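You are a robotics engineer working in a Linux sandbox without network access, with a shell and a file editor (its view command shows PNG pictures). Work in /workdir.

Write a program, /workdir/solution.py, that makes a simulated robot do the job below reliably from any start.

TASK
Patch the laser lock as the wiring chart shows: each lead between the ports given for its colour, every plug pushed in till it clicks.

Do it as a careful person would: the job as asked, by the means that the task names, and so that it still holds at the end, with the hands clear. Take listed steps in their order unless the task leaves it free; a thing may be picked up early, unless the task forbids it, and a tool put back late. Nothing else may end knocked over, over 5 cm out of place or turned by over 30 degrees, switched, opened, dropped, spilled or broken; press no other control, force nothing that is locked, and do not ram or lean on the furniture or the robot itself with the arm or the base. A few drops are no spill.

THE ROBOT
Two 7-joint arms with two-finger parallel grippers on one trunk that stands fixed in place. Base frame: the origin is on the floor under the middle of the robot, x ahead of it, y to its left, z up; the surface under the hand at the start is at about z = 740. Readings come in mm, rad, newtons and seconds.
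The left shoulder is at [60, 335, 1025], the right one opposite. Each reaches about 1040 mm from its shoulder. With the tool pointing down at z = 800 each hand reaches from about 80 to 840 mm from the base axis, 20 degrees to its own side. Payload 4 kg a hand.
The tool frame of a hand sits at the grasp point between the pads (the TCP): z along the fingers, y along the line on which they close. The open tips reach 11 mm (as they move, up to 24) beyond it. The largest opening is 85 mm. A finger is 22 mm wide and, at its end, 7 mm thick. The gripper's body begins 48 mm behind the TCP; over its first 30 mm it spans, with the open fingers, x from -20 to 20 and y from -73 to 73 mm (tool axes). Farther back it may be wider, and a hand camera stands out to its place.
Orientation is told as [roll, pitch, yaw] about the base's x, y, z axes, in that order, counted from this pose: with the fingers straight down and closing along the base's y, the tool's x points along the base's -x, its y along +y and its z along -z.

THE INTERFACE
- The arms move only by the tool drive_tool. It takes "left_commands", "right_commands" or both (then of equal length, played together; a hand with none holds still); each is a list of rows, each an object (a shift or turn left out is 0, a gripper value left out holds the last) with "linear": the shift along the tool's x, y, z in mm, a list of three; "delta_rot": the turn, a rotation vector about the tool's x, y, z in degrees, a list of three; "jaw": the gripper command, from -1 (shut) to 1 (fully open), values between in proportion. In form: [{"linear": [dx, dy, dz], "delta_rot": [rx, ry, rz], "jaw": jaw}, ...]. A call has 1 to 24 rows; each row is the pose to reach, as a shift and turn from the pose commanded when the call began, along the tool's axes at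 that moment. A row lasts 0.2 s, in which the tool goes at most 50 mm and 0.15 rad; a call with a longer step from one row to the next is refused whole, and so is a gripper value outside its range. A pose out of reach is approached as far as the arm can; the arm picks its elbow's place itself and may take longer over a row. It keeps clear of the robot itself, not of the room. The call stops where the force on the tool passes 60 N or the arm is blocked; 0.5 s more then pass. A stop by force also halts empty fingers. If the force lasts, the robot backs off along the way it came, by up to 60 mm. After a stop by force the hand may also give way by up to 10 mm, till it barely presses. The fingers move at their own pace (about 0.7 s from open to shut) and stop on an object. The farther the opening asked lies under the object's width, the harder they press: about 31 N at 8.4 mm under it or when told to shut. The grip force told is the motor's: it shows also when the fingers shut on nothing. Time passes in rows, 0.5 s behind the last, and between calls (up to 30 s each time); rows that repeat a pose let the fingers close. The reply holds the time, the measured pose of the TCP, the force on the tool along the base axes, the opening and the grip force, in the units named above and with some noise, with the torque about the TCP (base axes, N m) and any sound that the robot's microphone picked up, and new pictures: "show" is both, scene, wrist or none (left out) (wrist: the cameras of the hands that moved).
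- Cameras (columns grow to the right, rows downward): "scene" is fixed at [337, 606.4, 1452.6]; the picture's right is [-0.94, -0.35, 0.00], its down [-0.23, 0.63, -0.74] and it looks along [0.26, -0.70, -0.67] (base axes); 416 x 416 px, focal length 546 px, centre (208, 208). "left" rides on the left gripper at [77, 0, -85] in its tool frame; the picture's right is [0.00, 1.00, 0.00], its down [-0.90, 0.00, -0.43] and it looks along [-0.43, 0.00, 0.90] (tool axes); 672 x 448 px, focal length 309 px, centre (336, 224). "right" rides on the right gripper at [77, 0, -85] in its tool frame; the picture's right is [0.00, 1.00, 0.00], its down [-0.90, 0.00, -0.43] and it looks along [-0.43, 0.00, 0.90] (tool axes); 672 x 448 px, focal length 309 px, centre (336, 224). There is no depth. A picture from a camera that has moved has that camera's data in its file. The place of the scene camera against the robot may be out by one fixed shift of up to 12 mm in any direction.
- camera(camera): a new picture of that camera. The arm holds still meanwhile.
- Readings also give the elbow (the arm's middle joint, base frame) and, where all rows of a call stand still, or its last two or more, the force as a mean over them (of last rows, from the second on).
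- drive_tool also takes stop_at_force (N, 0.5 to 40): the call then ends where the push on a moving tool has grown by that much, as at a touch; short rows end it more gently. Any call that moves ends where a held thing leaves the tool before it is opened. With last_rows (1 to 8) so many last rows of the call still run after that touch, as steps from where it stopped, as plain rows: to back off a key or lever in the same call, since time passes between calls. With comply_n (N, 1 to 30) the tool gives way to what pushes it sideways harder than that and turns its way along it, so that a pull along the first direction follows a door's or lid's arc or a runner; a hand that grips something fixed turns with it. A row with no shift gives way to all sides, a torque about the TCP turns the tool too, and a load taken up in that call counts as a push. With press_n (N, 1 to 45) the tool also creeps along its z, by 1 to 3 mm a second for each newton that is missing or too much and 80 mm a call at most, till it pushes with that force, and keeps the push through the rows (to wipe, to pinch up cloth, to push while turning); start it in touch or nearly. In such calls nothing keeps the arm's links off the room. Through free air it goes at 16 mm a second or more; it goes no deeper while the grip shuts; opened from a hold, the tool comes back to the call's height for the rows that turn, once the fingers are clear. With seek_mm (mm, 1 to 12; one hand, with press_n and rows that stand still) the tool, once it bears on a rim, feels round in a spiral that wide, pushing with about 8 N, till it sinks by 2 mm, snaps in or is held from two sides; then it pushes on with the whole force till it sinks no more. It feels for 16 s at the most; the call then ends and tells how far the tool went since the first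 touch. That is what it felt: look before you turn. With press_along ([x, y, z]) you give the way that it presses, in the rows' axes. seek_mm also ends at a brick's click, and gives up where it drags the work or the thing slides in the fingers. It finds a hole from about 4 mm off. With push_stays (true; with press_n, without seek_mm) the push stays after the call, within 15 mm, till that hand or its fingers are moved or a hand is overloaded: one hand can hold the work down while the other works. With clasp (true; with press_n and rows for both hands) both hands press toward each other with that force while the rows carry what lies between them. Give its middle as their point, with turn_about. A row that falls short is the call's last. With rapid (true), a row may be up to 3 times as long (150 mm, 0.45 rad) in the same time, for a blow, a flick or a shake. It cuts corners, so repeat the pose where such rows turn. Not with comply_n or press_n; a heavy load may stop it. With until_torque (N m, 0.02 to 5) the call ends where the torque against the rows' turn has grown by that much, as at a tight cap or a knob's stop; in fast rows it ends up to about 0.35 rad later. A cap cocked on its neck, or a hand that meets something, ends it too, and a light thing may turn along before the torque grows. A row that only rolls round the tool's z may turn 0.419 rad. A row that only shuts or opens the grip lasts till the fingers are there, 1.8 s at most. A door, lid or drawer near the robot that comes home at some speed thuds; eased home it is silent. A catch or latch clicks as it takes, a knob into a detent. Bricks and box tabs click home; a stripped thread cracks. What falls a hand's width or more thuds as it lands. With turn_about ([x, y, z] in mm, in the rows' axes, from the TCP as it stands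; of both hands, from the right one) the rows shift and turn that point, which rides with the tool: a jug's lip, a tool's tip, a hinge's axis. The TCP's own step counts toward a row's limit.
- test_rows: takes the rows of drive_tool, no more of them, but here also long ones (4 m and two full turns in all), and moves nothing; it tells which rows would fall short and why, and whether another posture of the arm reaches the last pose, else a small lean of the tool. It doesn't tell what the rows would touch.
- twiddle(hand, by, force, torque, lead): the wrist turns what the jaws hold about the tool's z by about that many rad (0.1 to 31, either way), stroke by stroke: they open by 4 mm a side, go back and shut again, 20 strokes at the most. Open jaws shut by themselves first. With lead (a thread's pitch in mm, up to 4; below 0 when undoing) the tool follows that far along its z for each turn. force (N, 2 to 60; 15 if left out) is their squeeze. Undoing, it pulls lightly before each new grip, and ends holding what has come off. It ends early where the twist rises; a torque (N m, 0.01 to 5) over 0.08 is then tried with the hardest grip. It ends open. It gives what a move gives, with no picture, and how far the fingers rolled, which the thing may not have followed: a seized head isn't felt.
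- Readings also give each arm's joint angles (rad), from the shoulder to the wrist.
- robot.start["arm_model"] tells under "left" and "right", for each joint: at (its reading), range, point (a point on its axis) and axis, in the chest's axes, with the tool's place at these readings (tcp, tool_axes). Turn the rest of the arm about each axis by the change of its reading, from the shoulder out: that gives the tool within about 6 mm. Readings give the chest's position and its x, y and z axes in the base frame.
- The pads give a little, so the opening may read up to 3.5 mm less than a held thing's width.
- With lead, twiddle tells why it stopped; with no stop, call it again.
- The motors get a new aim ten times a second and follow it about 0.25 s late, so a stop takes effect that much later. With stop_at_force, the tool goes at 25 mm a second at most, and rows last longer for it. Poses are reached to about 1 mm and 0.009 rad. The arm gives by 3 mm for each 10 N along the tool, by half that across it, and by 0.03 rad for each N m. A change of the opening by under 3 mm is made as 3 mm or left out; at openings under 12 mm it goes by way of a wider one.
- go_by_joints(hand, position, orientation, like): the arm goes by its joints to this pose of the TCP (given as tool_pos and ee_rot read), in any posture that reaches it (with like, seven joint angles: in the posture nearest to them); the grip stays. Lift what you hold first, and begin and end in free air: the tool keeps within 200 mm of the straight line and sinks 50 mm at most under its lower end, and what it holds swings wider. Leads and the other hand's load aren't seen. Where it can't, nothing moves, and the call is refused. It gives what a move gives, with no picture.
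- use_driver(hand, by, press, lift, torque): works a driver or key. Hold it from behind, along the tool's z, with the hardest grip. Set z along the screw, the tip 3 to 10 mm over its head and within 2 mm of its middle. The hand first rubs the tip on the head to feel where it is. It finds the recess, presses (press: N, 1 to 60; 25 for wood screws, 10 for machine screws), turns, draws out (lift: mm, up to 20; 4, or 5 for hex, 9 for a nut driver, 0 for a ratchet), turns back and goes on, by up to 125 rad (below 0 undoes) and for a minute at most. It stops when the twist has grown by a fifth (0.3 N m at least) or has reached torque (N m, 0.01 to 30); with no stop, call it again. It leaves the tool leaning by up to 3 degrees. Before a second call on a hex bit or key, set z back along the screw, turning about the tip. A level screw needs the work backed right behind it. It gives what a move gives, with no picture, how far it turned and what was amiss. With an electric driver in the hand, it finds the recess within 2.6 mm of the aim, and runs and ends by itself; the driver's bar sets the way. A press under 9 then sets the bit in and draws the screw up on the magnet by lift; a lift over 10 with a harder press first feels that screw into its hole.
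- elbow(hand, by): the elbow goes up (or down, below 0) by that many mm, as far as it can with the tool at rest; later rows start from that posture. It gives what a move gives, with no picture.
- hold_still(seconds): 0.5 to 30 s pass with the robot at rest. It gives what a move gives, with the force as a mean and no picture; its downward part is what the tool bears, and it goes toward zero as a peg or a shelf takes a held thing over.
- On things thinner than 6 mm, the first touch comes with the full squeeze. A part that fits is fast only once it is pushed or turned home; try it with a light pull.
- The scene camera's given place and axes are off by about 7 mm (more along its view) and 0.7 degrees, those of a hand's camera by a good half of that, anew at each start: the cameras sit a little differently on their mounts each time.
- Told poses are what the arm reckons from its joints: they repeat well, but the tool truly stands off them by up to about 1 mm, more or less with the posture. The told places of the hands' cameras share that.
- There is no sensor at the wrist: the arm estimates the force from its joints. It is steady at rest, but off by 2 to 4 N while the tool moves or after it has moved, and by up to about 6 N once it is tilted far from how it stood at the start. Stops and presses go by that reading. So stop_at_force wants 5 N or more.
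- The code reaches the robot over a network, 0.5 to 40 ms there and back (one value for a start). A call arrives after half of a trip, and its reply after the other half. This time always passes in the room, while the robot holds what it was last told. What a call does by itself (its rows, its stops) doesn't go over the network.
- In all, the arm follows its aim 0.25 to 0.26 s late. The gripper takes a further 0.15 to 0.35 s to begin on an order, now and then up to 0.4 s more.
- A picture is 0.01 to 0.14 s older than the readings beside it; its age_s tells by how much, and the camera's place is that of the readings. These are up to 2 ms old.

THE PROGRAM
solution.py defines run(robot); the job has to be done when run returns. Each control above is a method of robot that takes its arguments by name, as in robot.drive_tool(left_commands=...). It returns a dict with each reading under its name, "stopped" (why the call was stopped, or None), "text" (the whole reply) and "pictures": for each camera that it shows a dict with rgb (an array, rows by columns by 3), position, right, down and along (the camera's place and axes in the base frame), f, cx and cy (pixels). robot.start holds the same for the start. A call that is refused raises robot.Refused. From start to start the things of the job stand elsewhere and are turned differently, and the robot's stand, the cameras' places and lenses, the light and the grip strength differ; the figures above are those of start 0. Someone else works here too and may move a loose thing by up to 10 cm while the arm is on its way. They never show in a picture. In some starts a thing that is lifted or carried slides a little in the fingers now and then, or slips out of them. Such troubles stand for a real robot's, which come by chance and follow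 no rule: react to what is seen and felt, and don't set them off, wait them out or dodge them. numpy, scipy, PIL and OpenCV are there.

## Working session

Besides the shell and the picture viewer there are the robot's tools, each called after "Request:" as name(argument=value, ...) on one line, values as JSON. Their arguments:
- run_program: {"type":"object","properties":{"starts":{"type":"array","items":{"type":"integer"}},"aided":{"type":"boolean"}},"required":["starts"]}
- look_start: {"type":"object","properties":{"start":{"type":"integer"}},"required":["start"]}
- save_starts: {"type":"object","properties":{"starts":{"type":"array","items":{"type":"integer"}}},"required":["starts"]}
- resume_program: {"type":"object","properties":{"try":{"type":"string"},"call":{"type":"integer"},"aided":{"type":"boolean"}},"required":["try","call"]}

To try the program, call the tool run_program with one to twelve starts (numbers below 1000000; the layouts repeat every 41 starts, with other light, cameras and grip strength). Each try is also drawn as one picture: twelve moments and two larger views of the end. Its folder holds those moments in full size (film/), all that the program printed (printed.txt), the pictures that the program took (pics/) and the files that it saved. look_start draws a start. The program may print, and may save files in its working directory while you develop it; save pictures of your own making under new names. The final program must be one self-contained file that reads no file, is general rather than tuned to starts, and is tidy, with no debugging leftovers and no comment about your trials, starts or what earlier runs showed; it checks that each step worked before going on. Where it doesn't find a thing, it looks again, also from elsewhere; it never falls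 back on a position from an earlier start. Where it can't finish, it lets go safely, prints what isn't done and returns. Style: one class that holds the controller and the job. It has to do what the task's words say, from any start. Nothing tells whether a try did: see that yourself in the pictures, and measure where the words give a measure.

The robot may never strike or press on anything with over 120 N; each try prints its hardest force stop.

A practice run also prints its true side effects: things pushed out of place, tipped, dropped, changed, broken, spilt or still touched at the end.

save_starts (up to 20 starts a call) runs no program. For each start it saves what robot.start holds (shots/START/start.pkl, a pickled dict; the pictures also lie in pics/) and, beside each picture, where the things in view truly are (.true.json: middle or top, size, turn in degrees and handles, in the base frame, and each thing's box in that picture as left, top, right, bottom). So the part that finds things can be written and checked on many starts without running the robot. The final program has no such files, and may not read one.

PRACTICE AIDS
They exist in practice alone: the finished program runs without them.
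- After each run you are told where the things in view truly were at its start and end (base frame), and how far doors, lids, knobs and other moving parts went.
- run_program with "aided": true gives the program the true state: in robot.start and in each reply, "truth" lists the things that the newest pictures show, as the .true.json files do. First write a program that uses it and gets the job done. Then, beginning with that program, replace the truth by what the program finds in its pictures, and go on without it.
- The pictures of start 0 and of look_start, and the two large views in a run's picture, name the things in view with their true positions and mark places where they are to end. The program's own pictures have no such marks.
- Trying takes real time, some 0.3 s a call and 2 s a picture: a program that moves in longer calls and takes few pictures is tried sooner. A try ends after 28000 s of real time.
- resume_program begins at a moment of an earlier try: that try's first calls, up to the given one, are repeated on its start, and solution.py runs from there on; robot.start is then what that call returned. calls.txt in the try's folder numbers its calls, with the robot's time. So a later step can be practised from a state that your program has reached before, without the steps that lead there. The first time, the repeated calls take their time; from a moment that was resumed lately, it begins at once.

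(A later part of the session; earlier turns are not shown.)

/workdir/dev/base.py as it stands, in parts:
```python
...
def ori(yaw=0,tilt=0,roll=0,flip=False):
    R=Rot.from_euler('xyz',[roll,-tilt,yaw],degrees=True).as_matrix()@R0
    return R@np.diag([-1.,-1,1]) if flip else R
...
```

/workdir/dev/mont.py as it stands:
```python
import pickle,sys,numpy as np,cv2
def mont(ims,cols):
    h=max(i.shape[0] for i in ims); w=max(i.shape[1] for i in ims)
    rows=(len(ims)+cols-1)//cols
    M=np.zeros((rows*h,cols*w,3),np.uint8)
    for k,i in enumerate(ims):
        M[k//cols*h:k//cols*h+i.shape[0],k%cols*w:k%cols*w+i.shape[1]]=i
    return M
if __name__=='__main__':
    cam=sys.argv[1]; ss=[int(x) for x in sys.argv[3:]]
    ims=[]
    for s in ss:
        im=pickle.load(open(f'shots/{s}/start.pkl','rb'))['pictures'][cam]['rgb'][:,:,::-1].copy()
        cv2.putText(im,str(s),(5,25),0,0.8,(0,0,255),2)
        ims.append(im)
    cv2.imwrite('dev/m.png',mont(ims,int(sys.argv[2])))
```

View /workdir/dev/m1.png

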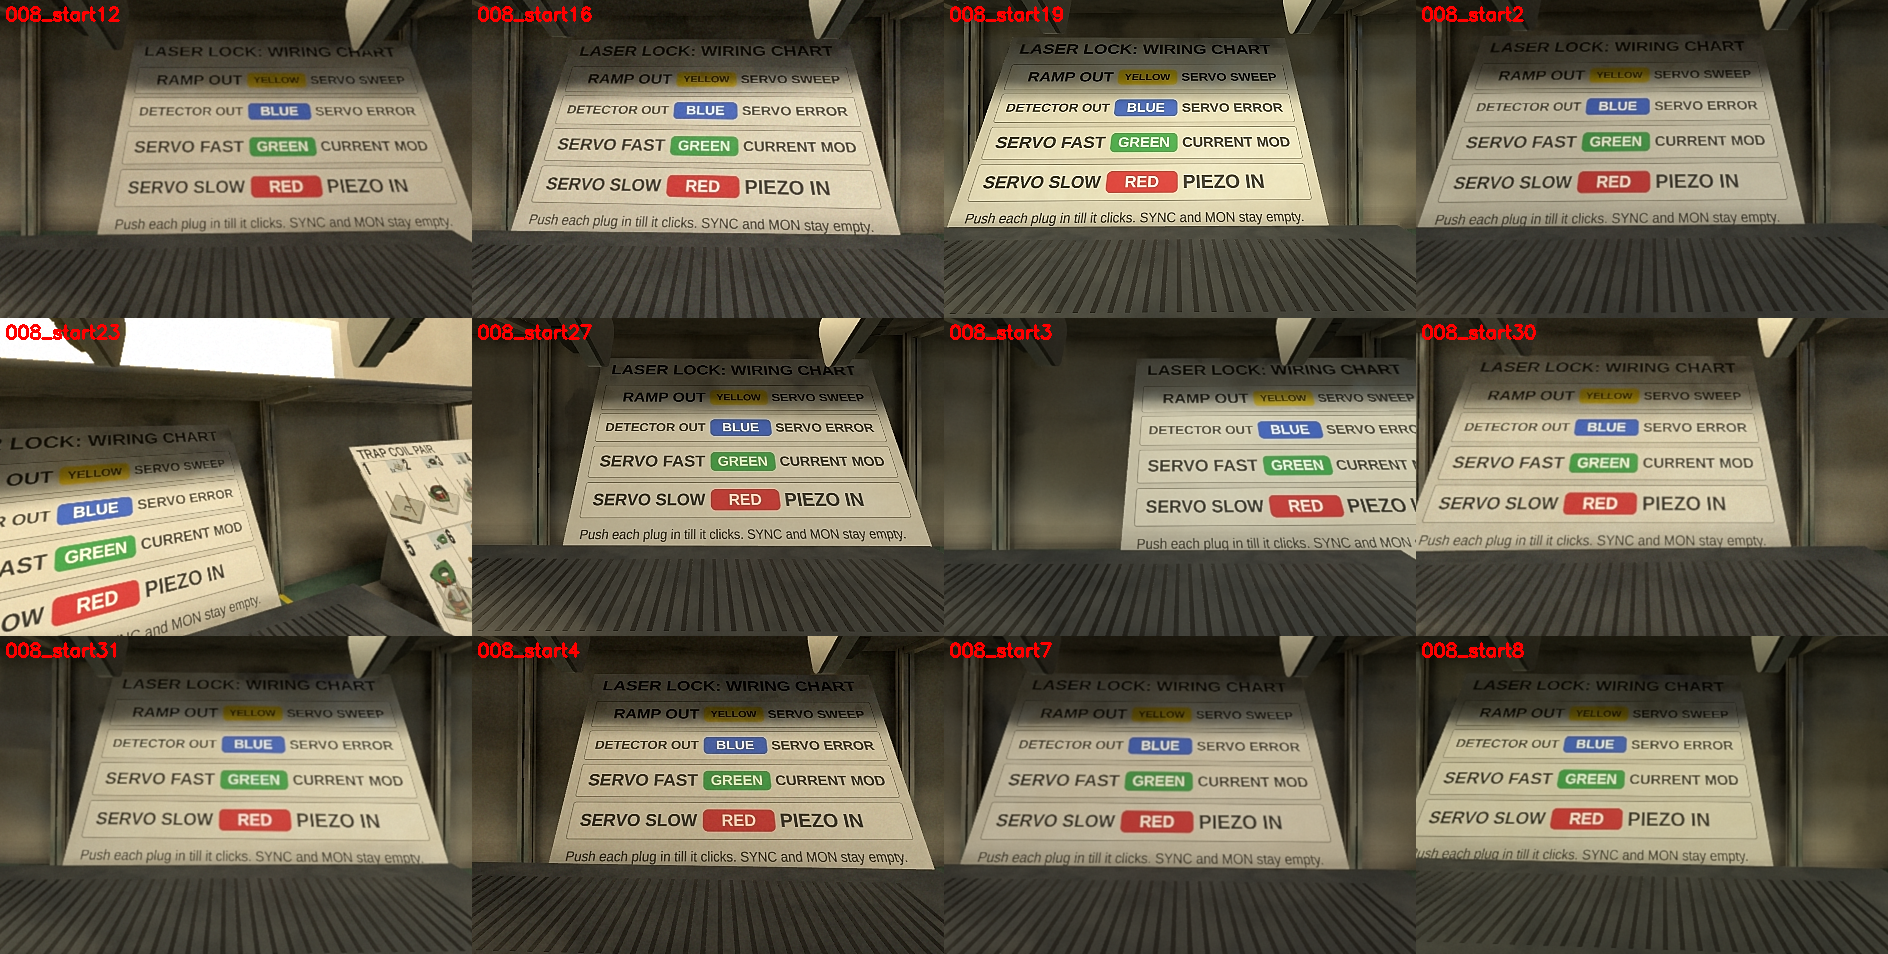

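```bash
cd /workdir; cat > dev/col.py <<'E'
import pickle,glob,cv2,sys,numpy as np
sys.path.insert(0,'dev')
from mont import mont
np.set_printoptions(suppress=True,precision=2,linewidth=170)
def proj(p,X):
    Y=(np.atleast_2d(X)-p['position'])@np.stack([p['right'],p['down'],p['along']],1)
    return Y[:,:2]/Y[:,2:]*p['f']+[p['cx'],p['cy']]
ims=[]
for f in sorted(glob.glob('runs/008_*/D.pkl')):
    D=pickle.load(open(f,'rb'))
    for hand in('left','right'):
        out={}; tab=[]
        for d in D:
            if d['hand']!=hand or d['tag'] not in('top','pre'): continue
            p=d['pic']; im=p['rgb']
            tab.append(np.median(im[:230].reshape(-1,3),0))
            for t in d['truth']:
                if 'plug' in t['name']:
                    a=np.radians(t['yaw']+90); uv=proj(p,np.array(t['centre'])+[-5*np.cos(a),-5*np.sin(a),3])[0].astype(int)
                    if 10<uv[0]<660 and 10<uv[1]<245: out.setdefault(t['name'][0],[]).append(np.median(im[uv[1]-2:uv[1]+3,uv[0]-2:uv[0]+3].reshape(-1,3),0))
        print(f[9:16],hand[0],'tab',np.median(tab,0).astype(int),{k:np.median(v,0).astype(int).tolist() for k,v in sorted(out.items())})
    ims.append([d for d in D if d['tag']=='survey'][0]['pic']['rgb'][:330,:,::-1])
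cv2.imwrite('dev/m1.png',mont(ims,3))
E
python3 dev/col.py
```

```text
start12 l tab [ 99 121  88] {'b': [102, 103, 142], 'r': [129, 125, 101], 'y': [87, 88, 48]}
start12 r tab [ 96 112  80] {'g': [64, 161, 63], 'r': [209, 52, 42], 'y': [252, 224, 70]}
start16 l tab [118 140 105] {'b': [72, 116, 196], 'r': [230, 65, 55], 'y': [253, 243, 105]}
start16 r tab [112 133  98] {'b': [38, 64, 90], 'g': [71, 191, 76], 'r': [212, 56, 49], 'y': [74, 79, 33]}
start19 l tab [122 148 105] {'b': [80, 132, 229], 'r': [251, 78, 65], 'y': [255, 250, 120]}
start19 r tab [124 150 105] {'g': [74, 210, 80], 'r': [248, 75, 63], 'y': [252, 233, 71]}
start2/ l tab [101 121  89] {'b': [44, 85, 149], 'r': [138, 35, 27], 'y': [207, 171, 18]}
start2/ r tab [ 93 113  84] {'b': [49, 87, 167], 'g': [64, 160, 67], 'r': [185, 51, 42], 'y': [195, 162, 14]}
start23 l tab [101 119  86] {'b': [64, 112, 199], 'r': [204, 57, 49], 'y': [208, 195, 80]}
start23 r tab [118 138  97] {'g': [74, 180, 72], 'r': [236, 66, 54], 'y': [254, 245, 123]}
start27 l tab [109 129  92] {'b': [62, 117, 208], 'y': [252, 223, 45]}
start27 r tab [ 96 114  80] {'g': [74, 173, 69], 'r': [208, 73, 54], 'y': [248, 214, 62]}
start3/ l tab [102 128  95] {'b': [52, 100, 187], 'y': [245, 230, 44]}
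start3/ r tab [102 126  92] {'b': [60, 108, 203], 'g': [58, 173, 69], 'r': [210, 51, 45], 'y': [242, 218, 54]}
start30 l tab [111 128  91] {'b': [19, 43, 94], 'g': [81, 200, 81], 'r': [242, 78, 68], 'y': [229, 218, 93]}
start30 r tab [126 150 106] {'g': [75, 191, 78], 'r': [244, 75, 61], 'y': [254, 237, 69]}
start31 l tab [126 152 113] {'b': [72, 133, 235], 'r': [239, 93, 86], 'y': [240, 245, 125]}
start31 r tab [115 136  96] {'b': [45, 89, 165], 'g': [83, 196, 86], 'r': [213, 72, 60], 'y': [211, 209, 112]}
start4/ l tab [ 99 120  85] {'b': [68, 110, 191], 'r': [208, 70, 60], 'y': [225, 206, 65]}
start4/ r tab [ 99 115  79] {'b': [44, 84, 156], 'g': [70, 180, 66], 'r': [230, 56, 44], 'y': [235, 194, 16]}
start7/ l tab [106 128  93] {'b': [74, 114, 196], 'r': [228, 72, 59], 'y': [253, 239, 92]}
start7/ r tab [ 93 112  78] {'g': [43, 118, 44], 'r': [170, 54, 47], 'y': [149, 121, 8]}
start8/ l tab [122 145 100] {'b': [70, 114, 202], 'r': [255, 93, 76], 'y': [255, 239, 69]}
start8/ r tab [105 128  90] {'g': [65, 190, 71], 'r': [218, 56, 45], 'y': [250, 226, 57]}
```

View /workdir/dev/m1.png

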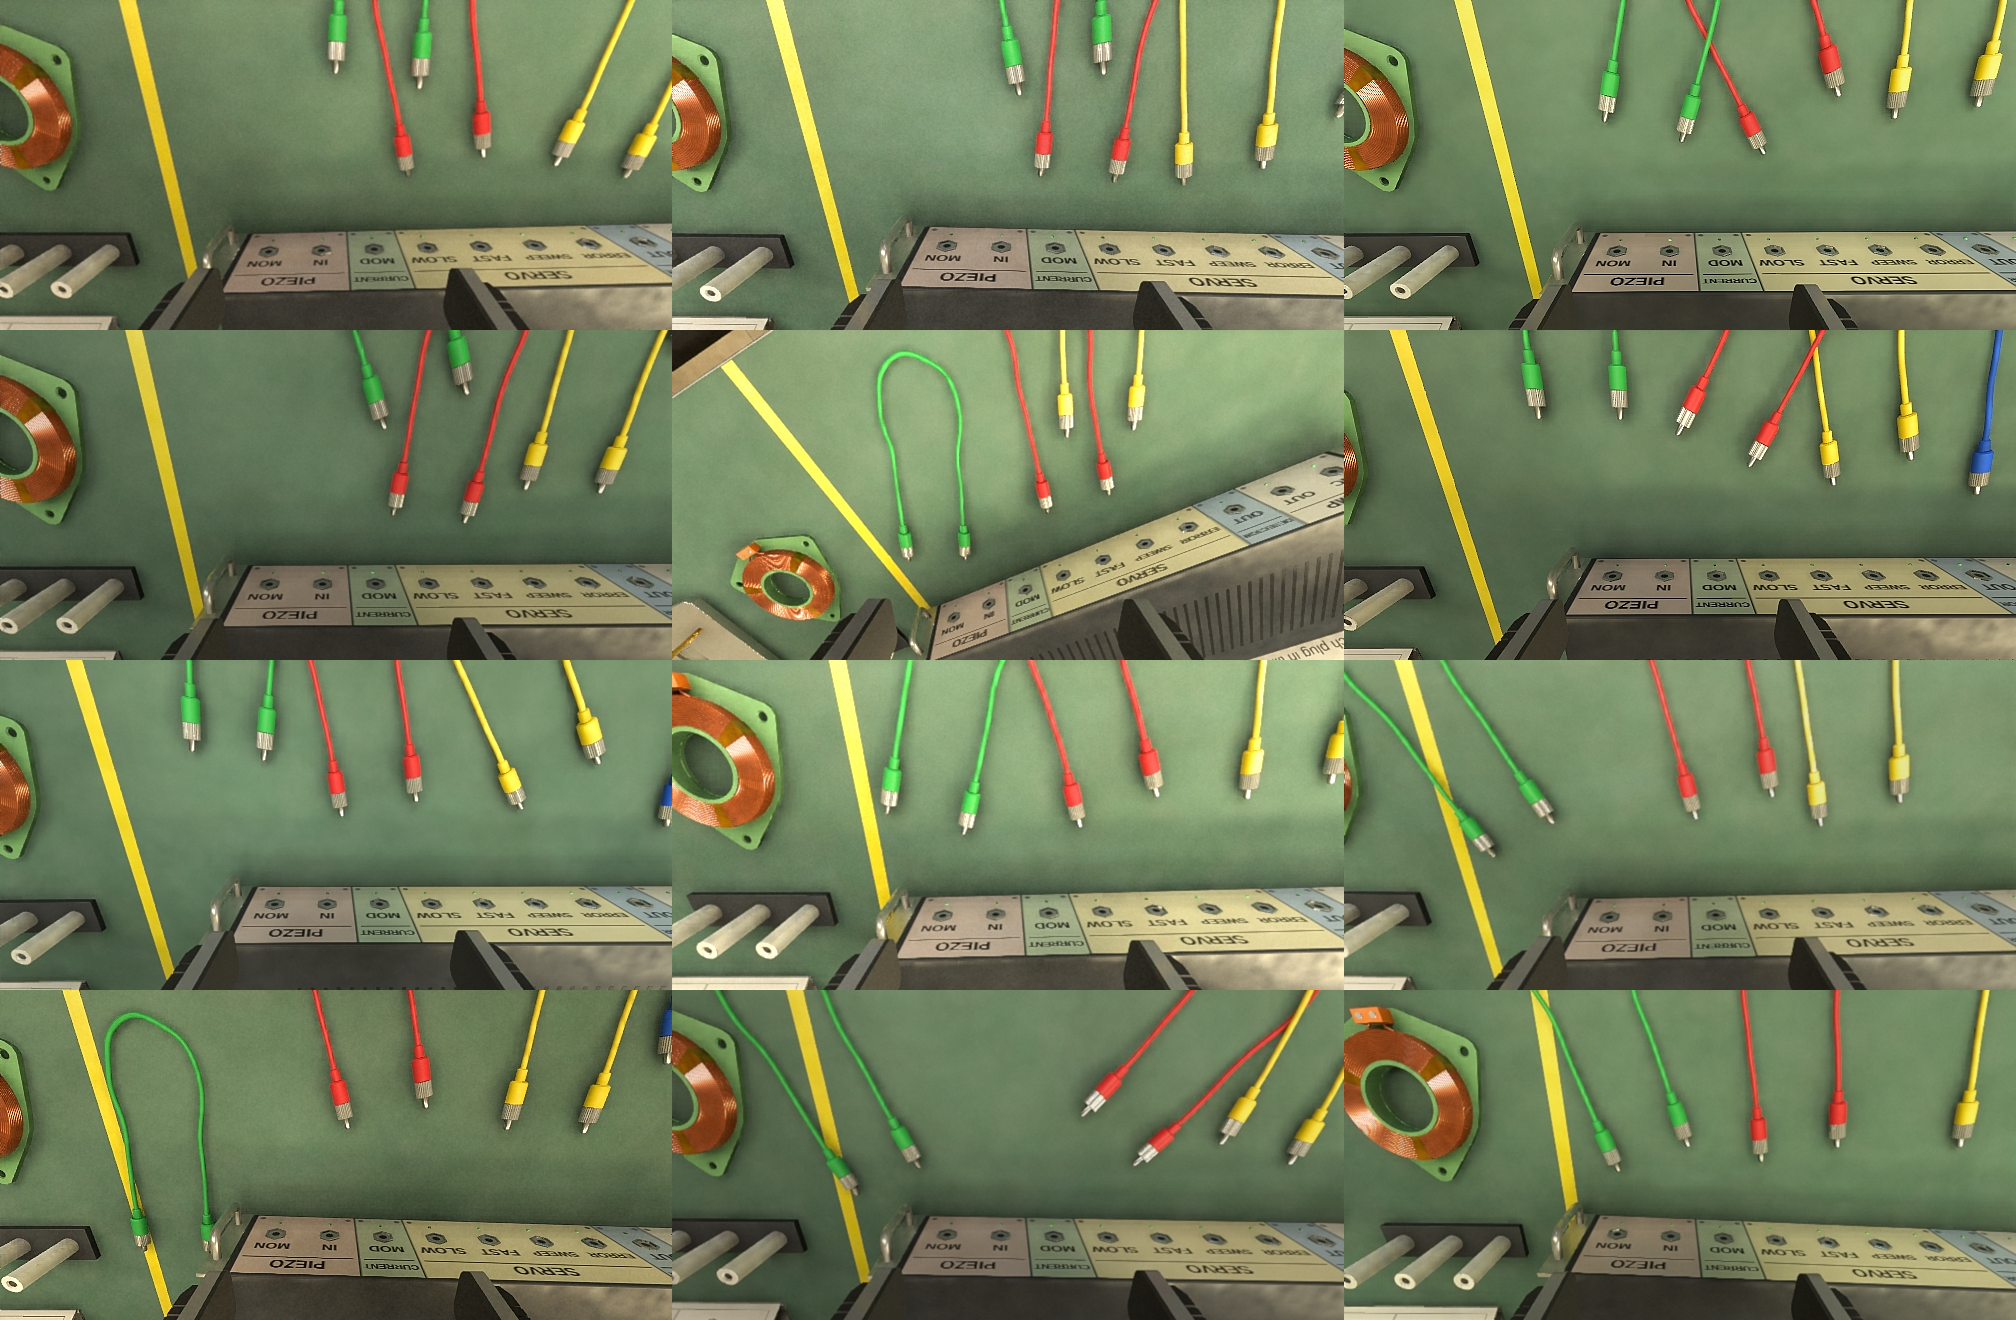

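```bash
cd /workdir; cat > dev/kin.py <<'E'
import pickle,numpy as np,sys
sys.path.insert(0,'dev')
from base import ori
from scipy.optimize import least_squares
from scipy.spatial.transform import Rotation as Rot
np.set_printoptions(suppress=True,precision=2,linewidth=170)
st=pickle.load(open('shots/0/start.pkl','rb'))
def fk(h,q):
    m=st['arm_model'][h]; R=np.eye(3); t=np.zeros(3); pts=[]
    for j in range(7):
        p=np.array(m['point'][j]); pts.append(R@p+t+[0,0,1024.8])
        Rj=Rot.from_rotvec(np.array(m['axis'][j])*(q[j]-m['at'][j])).as_matrix()
        t=t+R@(p-Rj@p); R=R@Rj
    return R@m['tcp']+t+[0,0,1024.8],R@np.array(m['tool_axes']).T,pts
def swivel(h,q):
    _,_,P=fk(h,q); s,e,w=P[1],P[3],P[5]; n=(w-s)/np.linalg.norm(w-s)
    up=np.array([0,0,1.])-n[2]*n; up/=np.linalg.norm(up); out=np.cross(up,n)*(1 if h=='left' else -1)
    return np.degrees(np.arctan2((e-s)@out,(e-s)@up))
def ik(h,p,R,sw):
    def res(q):
        a,B,_=fk(h,q); return np.r_[a-p,200*Rot.from_matrix(B.T@R).as_rotvec(),swivel(h,q)-sw]
    r=least_squares(res,[0,.85,-1,1.7,1,1.1,1.7]); return r.x,r.cost
if __name__=='__main__':
    print(swivel('right',[0.14, 0.953, -0.888, 1.618, 1.077, 0.976, 1.714]),swivel('left',[1.054, 0.663, 0.939, 1.763, 2.503, -0.864, 0.129]))
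    for p,yaw,t in [((430,400,1050),0,0),((450,300,1000),0,0),((450,150,950),0,0),((420,0,940),0,42),((420,200,835),-30,35),((420,200,835),30,35),((350,230,766),0,8),((350,230,766),-45,8),((350,230,766),45,8),((570,430,766),0,8),((570,430,766),-45,8),((590,-90,802),0,8),((480,260,802),0,8),((400,100,766),-90,8),((400,100,766),90,8),((480,0,1000),0,65)]:
        print(p,yaw,t)
        for sw in (20,40,60):
            q,c=ik('left',np.array(p),ori(yaw,t),sw); print('    ',sw,q,round(c,1),fk('left',q)[2][3].round())
E
python3 dev/kin.py
```

```text
40.39273740693693 -31.753191687060962
(430, 400, 1050) 0 0
     20 [-0.95  0.31 -1.01  1.63  0.27  1.35  3.05] 0.0 [ 125.  436. 1427.]
     40 [-1.11  0.52 -1.43  1.63  0.52  1.45  2.77] 0.0 [ 140.  518. 1393.]
     60 [-1.1   0.74 -1.7   1.63  0.73  1.62  2.53] 0.0 [ 175.  583. 1341.]
(450, 300, 1000) 0 0
     20 [-0.57  0.37 -0.88  1.71  0.3   1.21  2.76] 0.0 [ 179.  416. 1419.]
     40 [-0.77  0.58 -1.33  1.7   0.58  1.33  2.47] 0.0 [ 213.  494. 1381.]
     60 [-0.79  0.8  -1.62  1.7   0.8   1.51  2.24] 0.0 [ 260.  550. 1323.]
(450, 150, 950) 0 0
     20 [-0.05  0.48 -0.7   1.69  0.34  1.1   2.39] 0.0 [ 249.  347. 1400.]
     40 [-0.28  0.67 -1.17  1.68  0.64  1.24  2.11] 0.0 [ 303.  409. 1359.]
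     60 [-0.34  0.88 -1.49  1.68  0.89  1.44  1.88] 0.0 [ 358.  448. 1297.]
(420, 0, 940) 0 42
     20 [ 0.62  0.51 -0.7   2.03  1.37  1.02  0.94] 0.0 [ 227.  219. 1395.]
     40 [ 0.38  0.71 -1.15  2.03  1.5   1.35  0.89] 0.0 [ 316.  239. 1347.]
     60 [ 0.3   0.96 -1.45  2.02  1.62  1.68  0.88] 0.0 [ 388.  240. 1273.]
(420, 200, 835) -30 35
     20 [-0.28  0.56 -0.63  2.59  2.89  0.52  0.6 ] 0.0 [ 269.  396. 1384.]
     40 [-0.53  0.76 -1.07  2.58  2.4   0.7   1.12] 0.0 [ 302.  483. 1333.]
     60 [-0.63  1.01 -1.36  2.58  2.15  0.97  1.4 ] 0.0 [ 339.  546. 1254.]
(420, 200, 835) 30 35
     20 [ 0.37  0.61 -0.59  2.31  1.47  0.93  0.45] 0.0 [ 286.  249. 1371.]
     40 [ 0.11  0.82 -1.02  2.3   1.52  1.28  0.41] 0.0 [ 362.  305. 1317.]
     60 [ 0.    1.06 -1.32  2.3   1.57  1.63  0.39] 0.0 [ 424.  340. 1236.]
(350, 230, 766) 0 8
     20 [-0.04  0.64 -0.57  2.43  1.52  0.38  1.23] 0.0 [ 308.  347. 1365.]
     40 [-0.3   0.84 -0.99  2.42  1.56  0.73  1.2 ] 0.0 [ 352.  430. 1311.]
     60 [-0.42  1.08 -1.29  2.42  1.57  1.08  1.18] 0.0 [ 392.  490. 1228.]
(350, 230, 766) -45 8
     20 [-0.16  0.64 -0.57  2.42  1.45  0.26  2.21] 0.0 [ 304.  377. 1364.]
     40 [-0.43  0.84 -0.99  2.41  1.53  0.61  2.13] 0.0 [ 338.  465. 1310.]
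     60 [-0.54  1.08 -1.29  2.41  1.55  0.96  2.1 ] 0.0 [ 370.  529. 1228.]
(350, 230, 766) 45 8
     20 [ 0.05  0.65 -0.56  2.35  1.24  0.49  0.66] 0.0 [ 313.  324. 1361.]
     40 [-0.21  0.85 -0.98  2.34  1.39  0.83  0.51] 0.0 [ 363.  404. 1307.]
     60 [-0.33  1.09 -1.29  2.34  1.46  1.17  0.44] 0.0 [ 407.  461. 1225.]
(570, 430, 766) 0 8
     20 [-0.5   0.83 -0.46  1.73  0.59  0.57  2.85] 0.0 [ 328.  484. 1310.]
     40 [-0.72  0.98 -0.86  1.72  1.04  0.79  2.52] 0.0 [ 316.  564. 1263.]
     60 [-0.84  1.18 -1.19  1.72  1.31  1.06  2.37] 0.0 [ 310.  625. 1191.]
(570, 430, 766) -45 8
     20 [-0.54  0.86 -0.45  1.66  0.37  0.63  3.89] 0.0 [ 328.  498. 1302.]
     40 [-0.75  1.   -0.85  1.65  0.84  0.8   3.52] 0.0 [ 312.  575. 1256.]
     60 [-0.87  1.19 -1.18  1.65  1.16  1.04  3.32] 0.0 [ 303.  633. 1187.]
(590, -90, 802) 0 8
     20 [ 0.56  1.06 -0.38  0.98  0.48  1.07  2.19] 0.0 [ 373.  140. 1233.]
     40 [ 0.43  1.14 -0.76  0.97  0.85  1.19  2.02] 0.0 [ 409.  176. 1203.]
     60 [ 0.35  1.26 -1.11  0.97  1.18  1.35  1.92] 0.0 [ 438.  201. 1158.]
(480, 260, 802) 0 8
     20 [-0.22  0.65 -0.57  2.03  0.78  0.53  2.23] 0.0 [ 304.  391. 1362.]
     40 [-0.47  0.84 -1.    2.03  1.15  0.8   1.92] 0.0 [ 332.  476. 1311.]
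     60 [-0.58  1.07 -1.31  2.02  1.34  1.11  1.78] 0.0 [ 361.  538. 1233.]
(400, 100, 766) -90 8
     20 [ 0.14  0.73 -0.51  2.04  0.55  0.42  3.69] 0.0 [ 337.  296. 1340.]
     40 [-0.1   0.91 -0.93  2.03  1.06  0.66  3.23] 0.0 [ 386.  372. 1288.]
     60 [-0.23  1.13 -1.24  2.03  1.3   0.96  3.05] 0.0 [ 426.  425. 1209.]
(400, 100, 766) 90 8
     20 [ 0.35  0.78 -0.48  1.88  0.66  0.76  0.31] 0.0 [ 339.  234. 1325.]
     40 [ 0.12  0.94 -0.89  1.87  1.    0.99  0.03] 0.0 [ 396.  297. 1275.]
     60 [-0.    1.16 -1.21  1.86  1.22  1.27 -0.13] 0.0 [ 443.  341. 1200.]
(480, 0, 1000) 0 65
     20 [ 0.71  0.57 -0.63  2.09  1.74  1.32  0.66] 0.0 [ 235.  188. 1380.]
     40 [ 0.46  0.77 -1.07  2.09  1.84  1.64  0.73] 0.0 [ 324.  209. 1330.]
     60 [ 0.36  1.01 -1.38  2.08  1.96  1.96  0.83] 0.0 [ 395.  214. 1252.]
```

```bash
cd /workdir; ls; ls dev runs; cat dev/base.py; cat solution.py
```

```text
dev
pics
runs
shots
solution.py
start0
dev:
ba0.pkl
ba0.py
base.py
col.py
kin.py
m.png
m1.png
m2.png
mm.py
mont.py
r0.py
summ.py

runs:
002_start1
004_start0
005_start0
006_start0
007_start0
008_start12
008_start16
008_start19
008_start2
008_start23
008_start27
008_start3
008_start30
008_start31
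008_start4
008_start7
008_start8
import numpy as np, cv2, pickle
from scipy.spatial.transform import Rotation as Rot
R0=np.diag([-1.,1.,-1.])
def ori(yaw=0,tilt=0,roll=0,flip=False):
    R=Rot.from_euler('xyz',[roll,-tilt,yaw],degrees=True).as_matrix()@R0
    return R@np.diag([-1.,-1,1]) if flip else R
class B:
    def __init__(s,robot):
        s.r=robot; s.last=robot.start; s.cmd={h:s.meas(h) for h in('left','right')}; s.n=0
    def meas(s,h):
        return np.array(s.last[h+'_tool_pos'],float), Rot.from_euler('xyz',s.last[h+'_ee_rot']).as_matrix()@R0
    def move(s,h,p=None,R=None,jaw=None,step=40,astep=0.13,hold=0,v=False,**kw):
        p0,Ra=s.cmd[h]
        p=p0 if p is None else np.array(p,float); R=Ra if R is None else R
        rv=Rot.from_matrix(Ra.T@R).as_rotvec(); d=Ra.T@(p-p0)
        n=int(max(1,np.ceil(np.linalg.norm(d)/step),np.ceil(np.linalg.norm(rv)/astep)))
        if n+hold>24:
            s.move(h,(p+p0)/2,Ra@Rot.from_rotvec(rv/2).as_matrix(),jaw,step,astep,**kw)
            return s.move(h,p,R,jaw,step,astep,hold,v,**kw)
        rows=[]
        for k in list(range(1,n+1))+[n]*hold:
            row={'linear':(d*k/n).tolist(),'delta_rot':np.degrees(rv*k/n).tolist()}
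            if jaw is not None: row['jaw']=jaw
            rows.append(row)
        s.last=s.r.drive_tool(**{h+'_commands':rows},**kw)
        s.cmd[h]=(p,R)
        if s.last['stopped']: s.cmd[h]=s.meas(h)
        if v or s.last['stopped']: print(s.last['text'])
        else: print('move',h,p.round(1),'->',s.last[h+'_tool_pos'],s.last[h+'_ee_rot'],'F',s.last[h+'_contact_force'],'w',s.last[h+'_width'],'t',s.last['time_s'])
        return s.last
    def pic(s,c,name=None):
        o=s.r.camera(camera=c)
        s.n+=1
        pickle.dump(o,open(f'{name or s.n}.pkl','wb'))
        return o
import numpy as np, cv2, pickle
from scipy.spatial.transform import Rotation as Rot
R0=np.diag([-1.,1.,-1.])
def ori(yaw=0,tilt=0,roll=0,flip=False):
    R=Rot.from_euler('xyz',[roll,-tilt,yaw],degrees=True).as_matrix()@R0
    return R@np.diag([-1.,-1,1]) if flip else R
class B:
    def __init__(s,robot):
        s.r=robot; s.last=robot.start; s.cmd={h:s.meas(h) for h in('left','right')}; s.n=0
    def meas(s,h):
        return np.array(s.last[h+'_tool_pos'],float), Rot.from_euler('xyz',s.last[h+'_ee_rot']).as_matrix()@R0
    def move(s,h,p=None,R=None,jaw=None,step=40,astep=0.13,hold=0,v=False,**kw):
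        p0,Ra=s.cmd[h]
        p=p0 if p is None else np.array(p,float); R=Ra if R is None else R
        rv=Rot.from_matrix(Ra.T@R).as_rotvec(); d=Ra.T@(p-p0)
        n=int(max(1,np.ceil(np.linalg.norm(d)/step),np.ceil(np.linalg.norm(rv)/astep)))
        if n+hold>24:
            s.move(h,(p+p0)/2,Ra@Rot.from_rotvec(rv/2).as_matrix(),jaw,step,astep,**kw)
            return s.move(h,p,R,jaw,step,astep,hold,v,**kw)
        rows=[]
        for k in list(range(1,n+1))+[n]*hold:
            row={'linear':(d*k/n).tolist(),'delta_rot':np.degrees(rv*k/n).tolist()}
            if jaw is not None: row['jaw']=jaw
            rows.append(row)
        s.last=s.r.drive_tool(**{h+'_commands':rows},**kw)
        s.cmd[h]=(p,R)
        if s.last['stopped']: s.cmd[h]=s.meas(h)
        if v or s.last['stopped']: print(s.last['text'])
        else: print('move',h,p.round(1),'->',s.last[h+'_tool_pos'],s.last[h+'_ee_rot'],'F',s.last[h+'_contact_force'],'w',s.last[h+'_width'],'t',s.last['time_s'])
        return s.last
    def pic(s,c,name=None):
        o=s.r.camera(camera=c)
        s.n+=1
        pickle.dump(o,open(f'{name or s.n}.pkl','wb'))
        return o
def run(robot):
    b=B(robot); D=[]
    def shot(h,tag):
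        o=robot.camera(camera=h); D.append(dict(tag=tag,hand=h,pic=o['pictures'][h],truth=o['truth'],tool=b.meas(h),width=b.last[h+'_width']))
        print([l for l in b.last['text'].split('\n') if 'allow' in l], b.last[h+'_joint angles'])
        return o['truth']
    park={'left':[380,450,1050],'right':[380,-450,1050]}
    b.move('left',park['left'],ori())
    b.move('right',[420,0,940],ori(0,42)); t=shot('right','find')
    ch=[x for x in t if 'chassis' in x['name']]
    if not ch:
        P=np.array([x['centre'] for x in t if 'plug' in x['name']]); px,yc=P[:,0].max()+70,P[:,1].mean()
        print('no chassis')
    else: px,yc=ch[0]['centre'][0]-67,ch[0]['centre'][1]
    for h,s in(('right',-1),('left',1)):
        yh=yc+s*100
        b.move(h,[px-130,yc+s*20,900],ori(0,42),jaw=1); shot(h,'cal')
        b.move(h,[px-75,yh,835],ori(30,35)); shot(h,'cal')
        b.move(h,[px-75,yh,835],ori(-30,35)); shot(h,'cal')
        b.move(h,[px-40,yh,885],ori(0,10)); shot(h,'cal')
        b.move(h,[px-60,yc+s*150,930],ori(0,0)); t=shot(h,'survey')
        pl=[x for x in t if 'plug' in x['name'] and x['name'][0] in('gr' if s<0 else 'by')]
        for x in pl[::2]:
            c=np.array(x['centre']); yaw=x['yaw']+90; a=np.array([np.cos(np.radians(yaw)),np.sin(np.radians(yaw)),0])
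            b.move(h,np.r_[(c+a*55)[:2],875],ori(yaw,0),jaw=-0.45); shot(h,'top')
            R=ori(yaw,12)
            b.move(h,np.r_[(c-a*7)[:2],875],R)
            if c[0]<px-60:
                b.move(h,np.r_[(c-a*7)[:2],800],R); shot(h,'pre'); b.move(h,np.r_[(c-a*7)[:2],875],R)
        if h=='right':
            b.move(h,[px-30,yc-20,1000],ori(0,65),jaw=1); shot(h,'chart')
        b.move(h,park[h],ori())
    pickle.dump(D,open('D.pkl','wb'))
```

```bash
cd /workdir; cat dev/ba0.py dev/kin.py dev/mont.py dev/mm.py dev/r0.py
```

```text
import pickle,cv2,numpy as np
from scipy.optimize import least_squares
from scipy.spatial.transform import Rotation as Rot
P=[pickle.load(open(f'runs/004_start0/{k}.pkl','rb')) for k in (1,2,3,4,6,7,8,9,10,11)]
P=[p['pictures']['right'] for p in P]
def proj(p,X,c):
    Rc=np.stack([p['right'],p['down'],p['along']],1)
    u,_,vt=np.linalg.svd(Rc); Rc=u@vt
    Y=(X-p['position'])@Rc
    Y=(Y-c[:3])@Rot.from_rotvec(c[3:6]).as_matrix()
    x=Y[:,:2]/Y[:,2:]; r2=(x**2).sum(1,keepdims=True)
    return x*(1+c[6]*r2+c[8]*r2*r2)*p['f']*(1+c[7])+[p['cx'],p['cy']]
def ports(q):
    k=np.arange(10)-4.5
    return np.stack([q[0]+k*q[4]*np.sin(q[3]),q[1]-k*q[4]*np.cos(q[3]),q[2]+0*k],1)
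def holes(rgb):
    g=cv2.cvtColor(rgb,cv2.COLOR_RGB2GRAY)
    out=[]
    for t in (25,35,45,55):
        n,lab,st,ce=cv2.connectedComponentsWithStats((g<t).astype(np.uint8))
        for i in range(1,n):
            x,y,w,h,a=st[i]
            if 6<a<300 and a>0.6*w*h and 0.5<w/h<2: out.append((*ce[i],a))
    return np.array(out)
H=[holes(p['rgb']) for p in P]
q=np.array([556,-58,780,0,44.]); c=np.zeros(9)
for gate in (14,8,4,2,1.5):
    obs=[]
    for i,p in enumerate(P):
        uv=proj(p,ports(q),c)
        for k in range(10):
            d=np.linalg.norm(H[i][:,:2]-uv[k],axis=1); j=d.argmin()
            if d[j]<gate: obs.append((i,k,H[i][np.linalg.norm(H[i][:,:2]-H[i][j,:2],axis=1)<1.5,:2].mean(0)))
    def res(x):
        X=ports(x[:5]); U=[proj(p,X,x[5:]) for p in P]
        return np.concatenate([U[i][k]-uv for i,k,uv in obs]+[x[5:]/np.array([4,4,4,.01,.01,.01,.1,.02,.02])*0.3])
    r=least_squares(res,np.r_[q,c],loss='soft_l1',f_scale=0.5); q=r.x[:5]; c=r.x[5:]
    print(len(obs),q.round(3),c.round(4),np.sqrt((r.fun**2).mean()))
cov=np.linalg.inv(r.jac.T@r.jac)*0.3**2; print(np.sqrt(np.diag(cov)).round(4))
for n,(i,k,uv) in enumerate(obs): print(i,k,uv.round(1),r.fun[2*n:2*n+2].round(2))
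pickle.dump((q,c),open('dev/ba0.pkl','wb'))
import pickle,numpy as np,sys
sys.path.insert(0,'dev')
from base import ori
from scipy.optimize import least_squares
from scipy.spatial.transform import Rotation as Rot
np.set_printoptions(suppress=True,precision=2,linewidth=170)
st=pickle.load(open('shots/0/start.pkl','rb'))
def fk(h,q):
    m=st['arm_model'][h]; R=np.eye(3); t=np.zeros(3); pts=[]
    for j in range(7):
        p=np.array(m['point'][j]); pts.append(R@p+t+[0,0,1024.8])
        Rj=Rot.from_rotvec(np.array(m['axis'][j])*(q[j]-m['at'][j])).as_matrix()
        t=t+R@(p-Rj@p); R=R@Rj
    return R@m['tcp']+t+[0,0,1024.8],R@np.array(m['tool_axes']).T,pts
def swivel(h,q):
    _,_,P=fk(h,q); s,e,w=P[1],P[3],P[5]; n=(w-s)/np.linalg.norm(w-s)
    up=np.array([0,0,1.])-n[2]*n; up/=np.linalg.norm(up); out=np.cross(up,n)*(1 if h=='left' else -1)
    return np.degrees(np.arctan2((e-s)@out,(e-s)@up))
def ik(h,p,R,sw):
    def res(q):
        a,B,_=fk(h,q); return np.r_[a-p,200*Rot.from_matrix(B.T@R).as_rotvec(),swivel(h,q)-sw]
    r=least_squares(res,[0,.85,-1,1.7,1,1.1,1.7]); return r.x,r.cost
if __name__=='__main__':
    print(swivel('right',[0.14, 0.953, -0.888, 1.618, 1.077, 0.976, 1.714]),swivel('left',[1.054, 0.663, 0.939, 1.763, 2.503, -0.864, 0.129]))
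    for p,yaw,t in [((430,400,1050),0,0),((450,300,1000),0,0),((450,150,950),0,0),((420,0,940),0,42),((420,200,835),-30,35),((420,200,835),30,35),((350,230,766),0,8),((350,230,766),-45,8),((350,230,766),45,8),((570,430,766),0,8),((570,430,766),-45,8),((590,-90,802),0,8),((480,260,802),0,8),((400,100,766),-90,8),((400,100,766),90,8),((480,0,1000),0,65)]:
        print(p,yaw,t)
        for sw in (20,40,60):
            q,c=ik('left',np.array(p),ori(yaw,t),sw); print('    ',sw,q,round(c,1),fk('left',q)[2][3].round())
import pickle,sys,numpy as np,cv2
def mont(ims,cols):
    h=max(i.shape[0] for i in ims); w=max(i.shape[1] for i in ims)
    rows=(len(ims)+cols-1)//cols
    M=np.zeros((rows*h,cols*w,3),np.uint8)
    for k,i in enumerate(ims):
        M[k//cols*h:k//cols*h+i.shape[0],k%cols*w:k%cols*w+i.shape[1]]=i
    return M
if __name__=='__main__':
    cam=sys.argv[1]; ss=[int(x) for x in sys.argv[3:]]
    ims=[]
    for s in ss:
        im=pickle.load(open(f'shots/{s}/start.pkl','rb'))['pictures'][cam]['rgb'][:,:,::-1].copy()
        cv2.putText(im,str(s),(5,25),0,0.8,(0,0,255),2)
        ims.append(im)
    cv2.imwrite('dev/m.png',mont(ims,int(sys.argv[2])))
import sys,cv2,glob
sys.path.insert(0,'/workdir/dev')
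from mont import mont
out=sys.argv[1]; cols=int(sys.argv[2]); ims=[]
for f in sys.argv[3:]:
    im=cv2.imread(f); cv2.putText(im,f.split('/')[-1][:-4],(5,20),0,0.6,(0,0,255),2); ims.append(im)
cv2.imwrite(out,mont(ims,cols))
exec(open('dev/ba0.py').read().split('H=[holes')[0])
q,c=pickle.load(open('dev/ba0.pkl','rb')); c[6:]=0
def rect(p,o,u,v,nu,nv,s):
    a,b=np.meshgrid(np.arange(nu)*s,np.arange(nv)*s)
    X=np.array(o)+a.reshape(-1,1)*np.array(u)+b.reshape(-1,1)*np.array(v)
    uv=proj(p,X,c).astype(np.float32).reshape(nv,nu,2)
    return cv2.remap(p['rgb'],uv[...,0],uv[...,1],cv2.INTER_CUBIC)[:,:,::-1].copy()
ims=[]
for i,(x,y,yaw) in ((8,(445,-9,11)),(8,(432,56,11)),(4,(432,56,11)),(8,(444,-116,20))):
    a=np.radians(yaw); u=np.array([np.cos(a),np.sin(a),0]); v=np.array([np.sin(a),-np.cos(a),0])
    im=rect(P[i],np.array([x,y,746.5])-40*u-12*v,u,v,1280,384,1/16)
    for t in range(0,81,5): cv2.line(im,(t*16,0),(t*16,20 if t%10 else 384),(255,255,255),1); cv2.putText(im,str(t-40),(t*16+2,35),0,0.5,(255,255,255))
    for t in (-6.5,0,6.5): cv2.line(im,(0,int((12+t)*16)),(1280,int((12+t)*16)),(255,0,255),1)
    ims.append(im)
cv2.imwrite('dev/m1.png',np.vstack(ims))
im=rect(P[2],[q[0]+2-2.3,q[1]+260,850],[0.009,-1,0],[0,0,-1],1560,360,1/3)
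cv2.imwrite('dev/m2.png',im)
```

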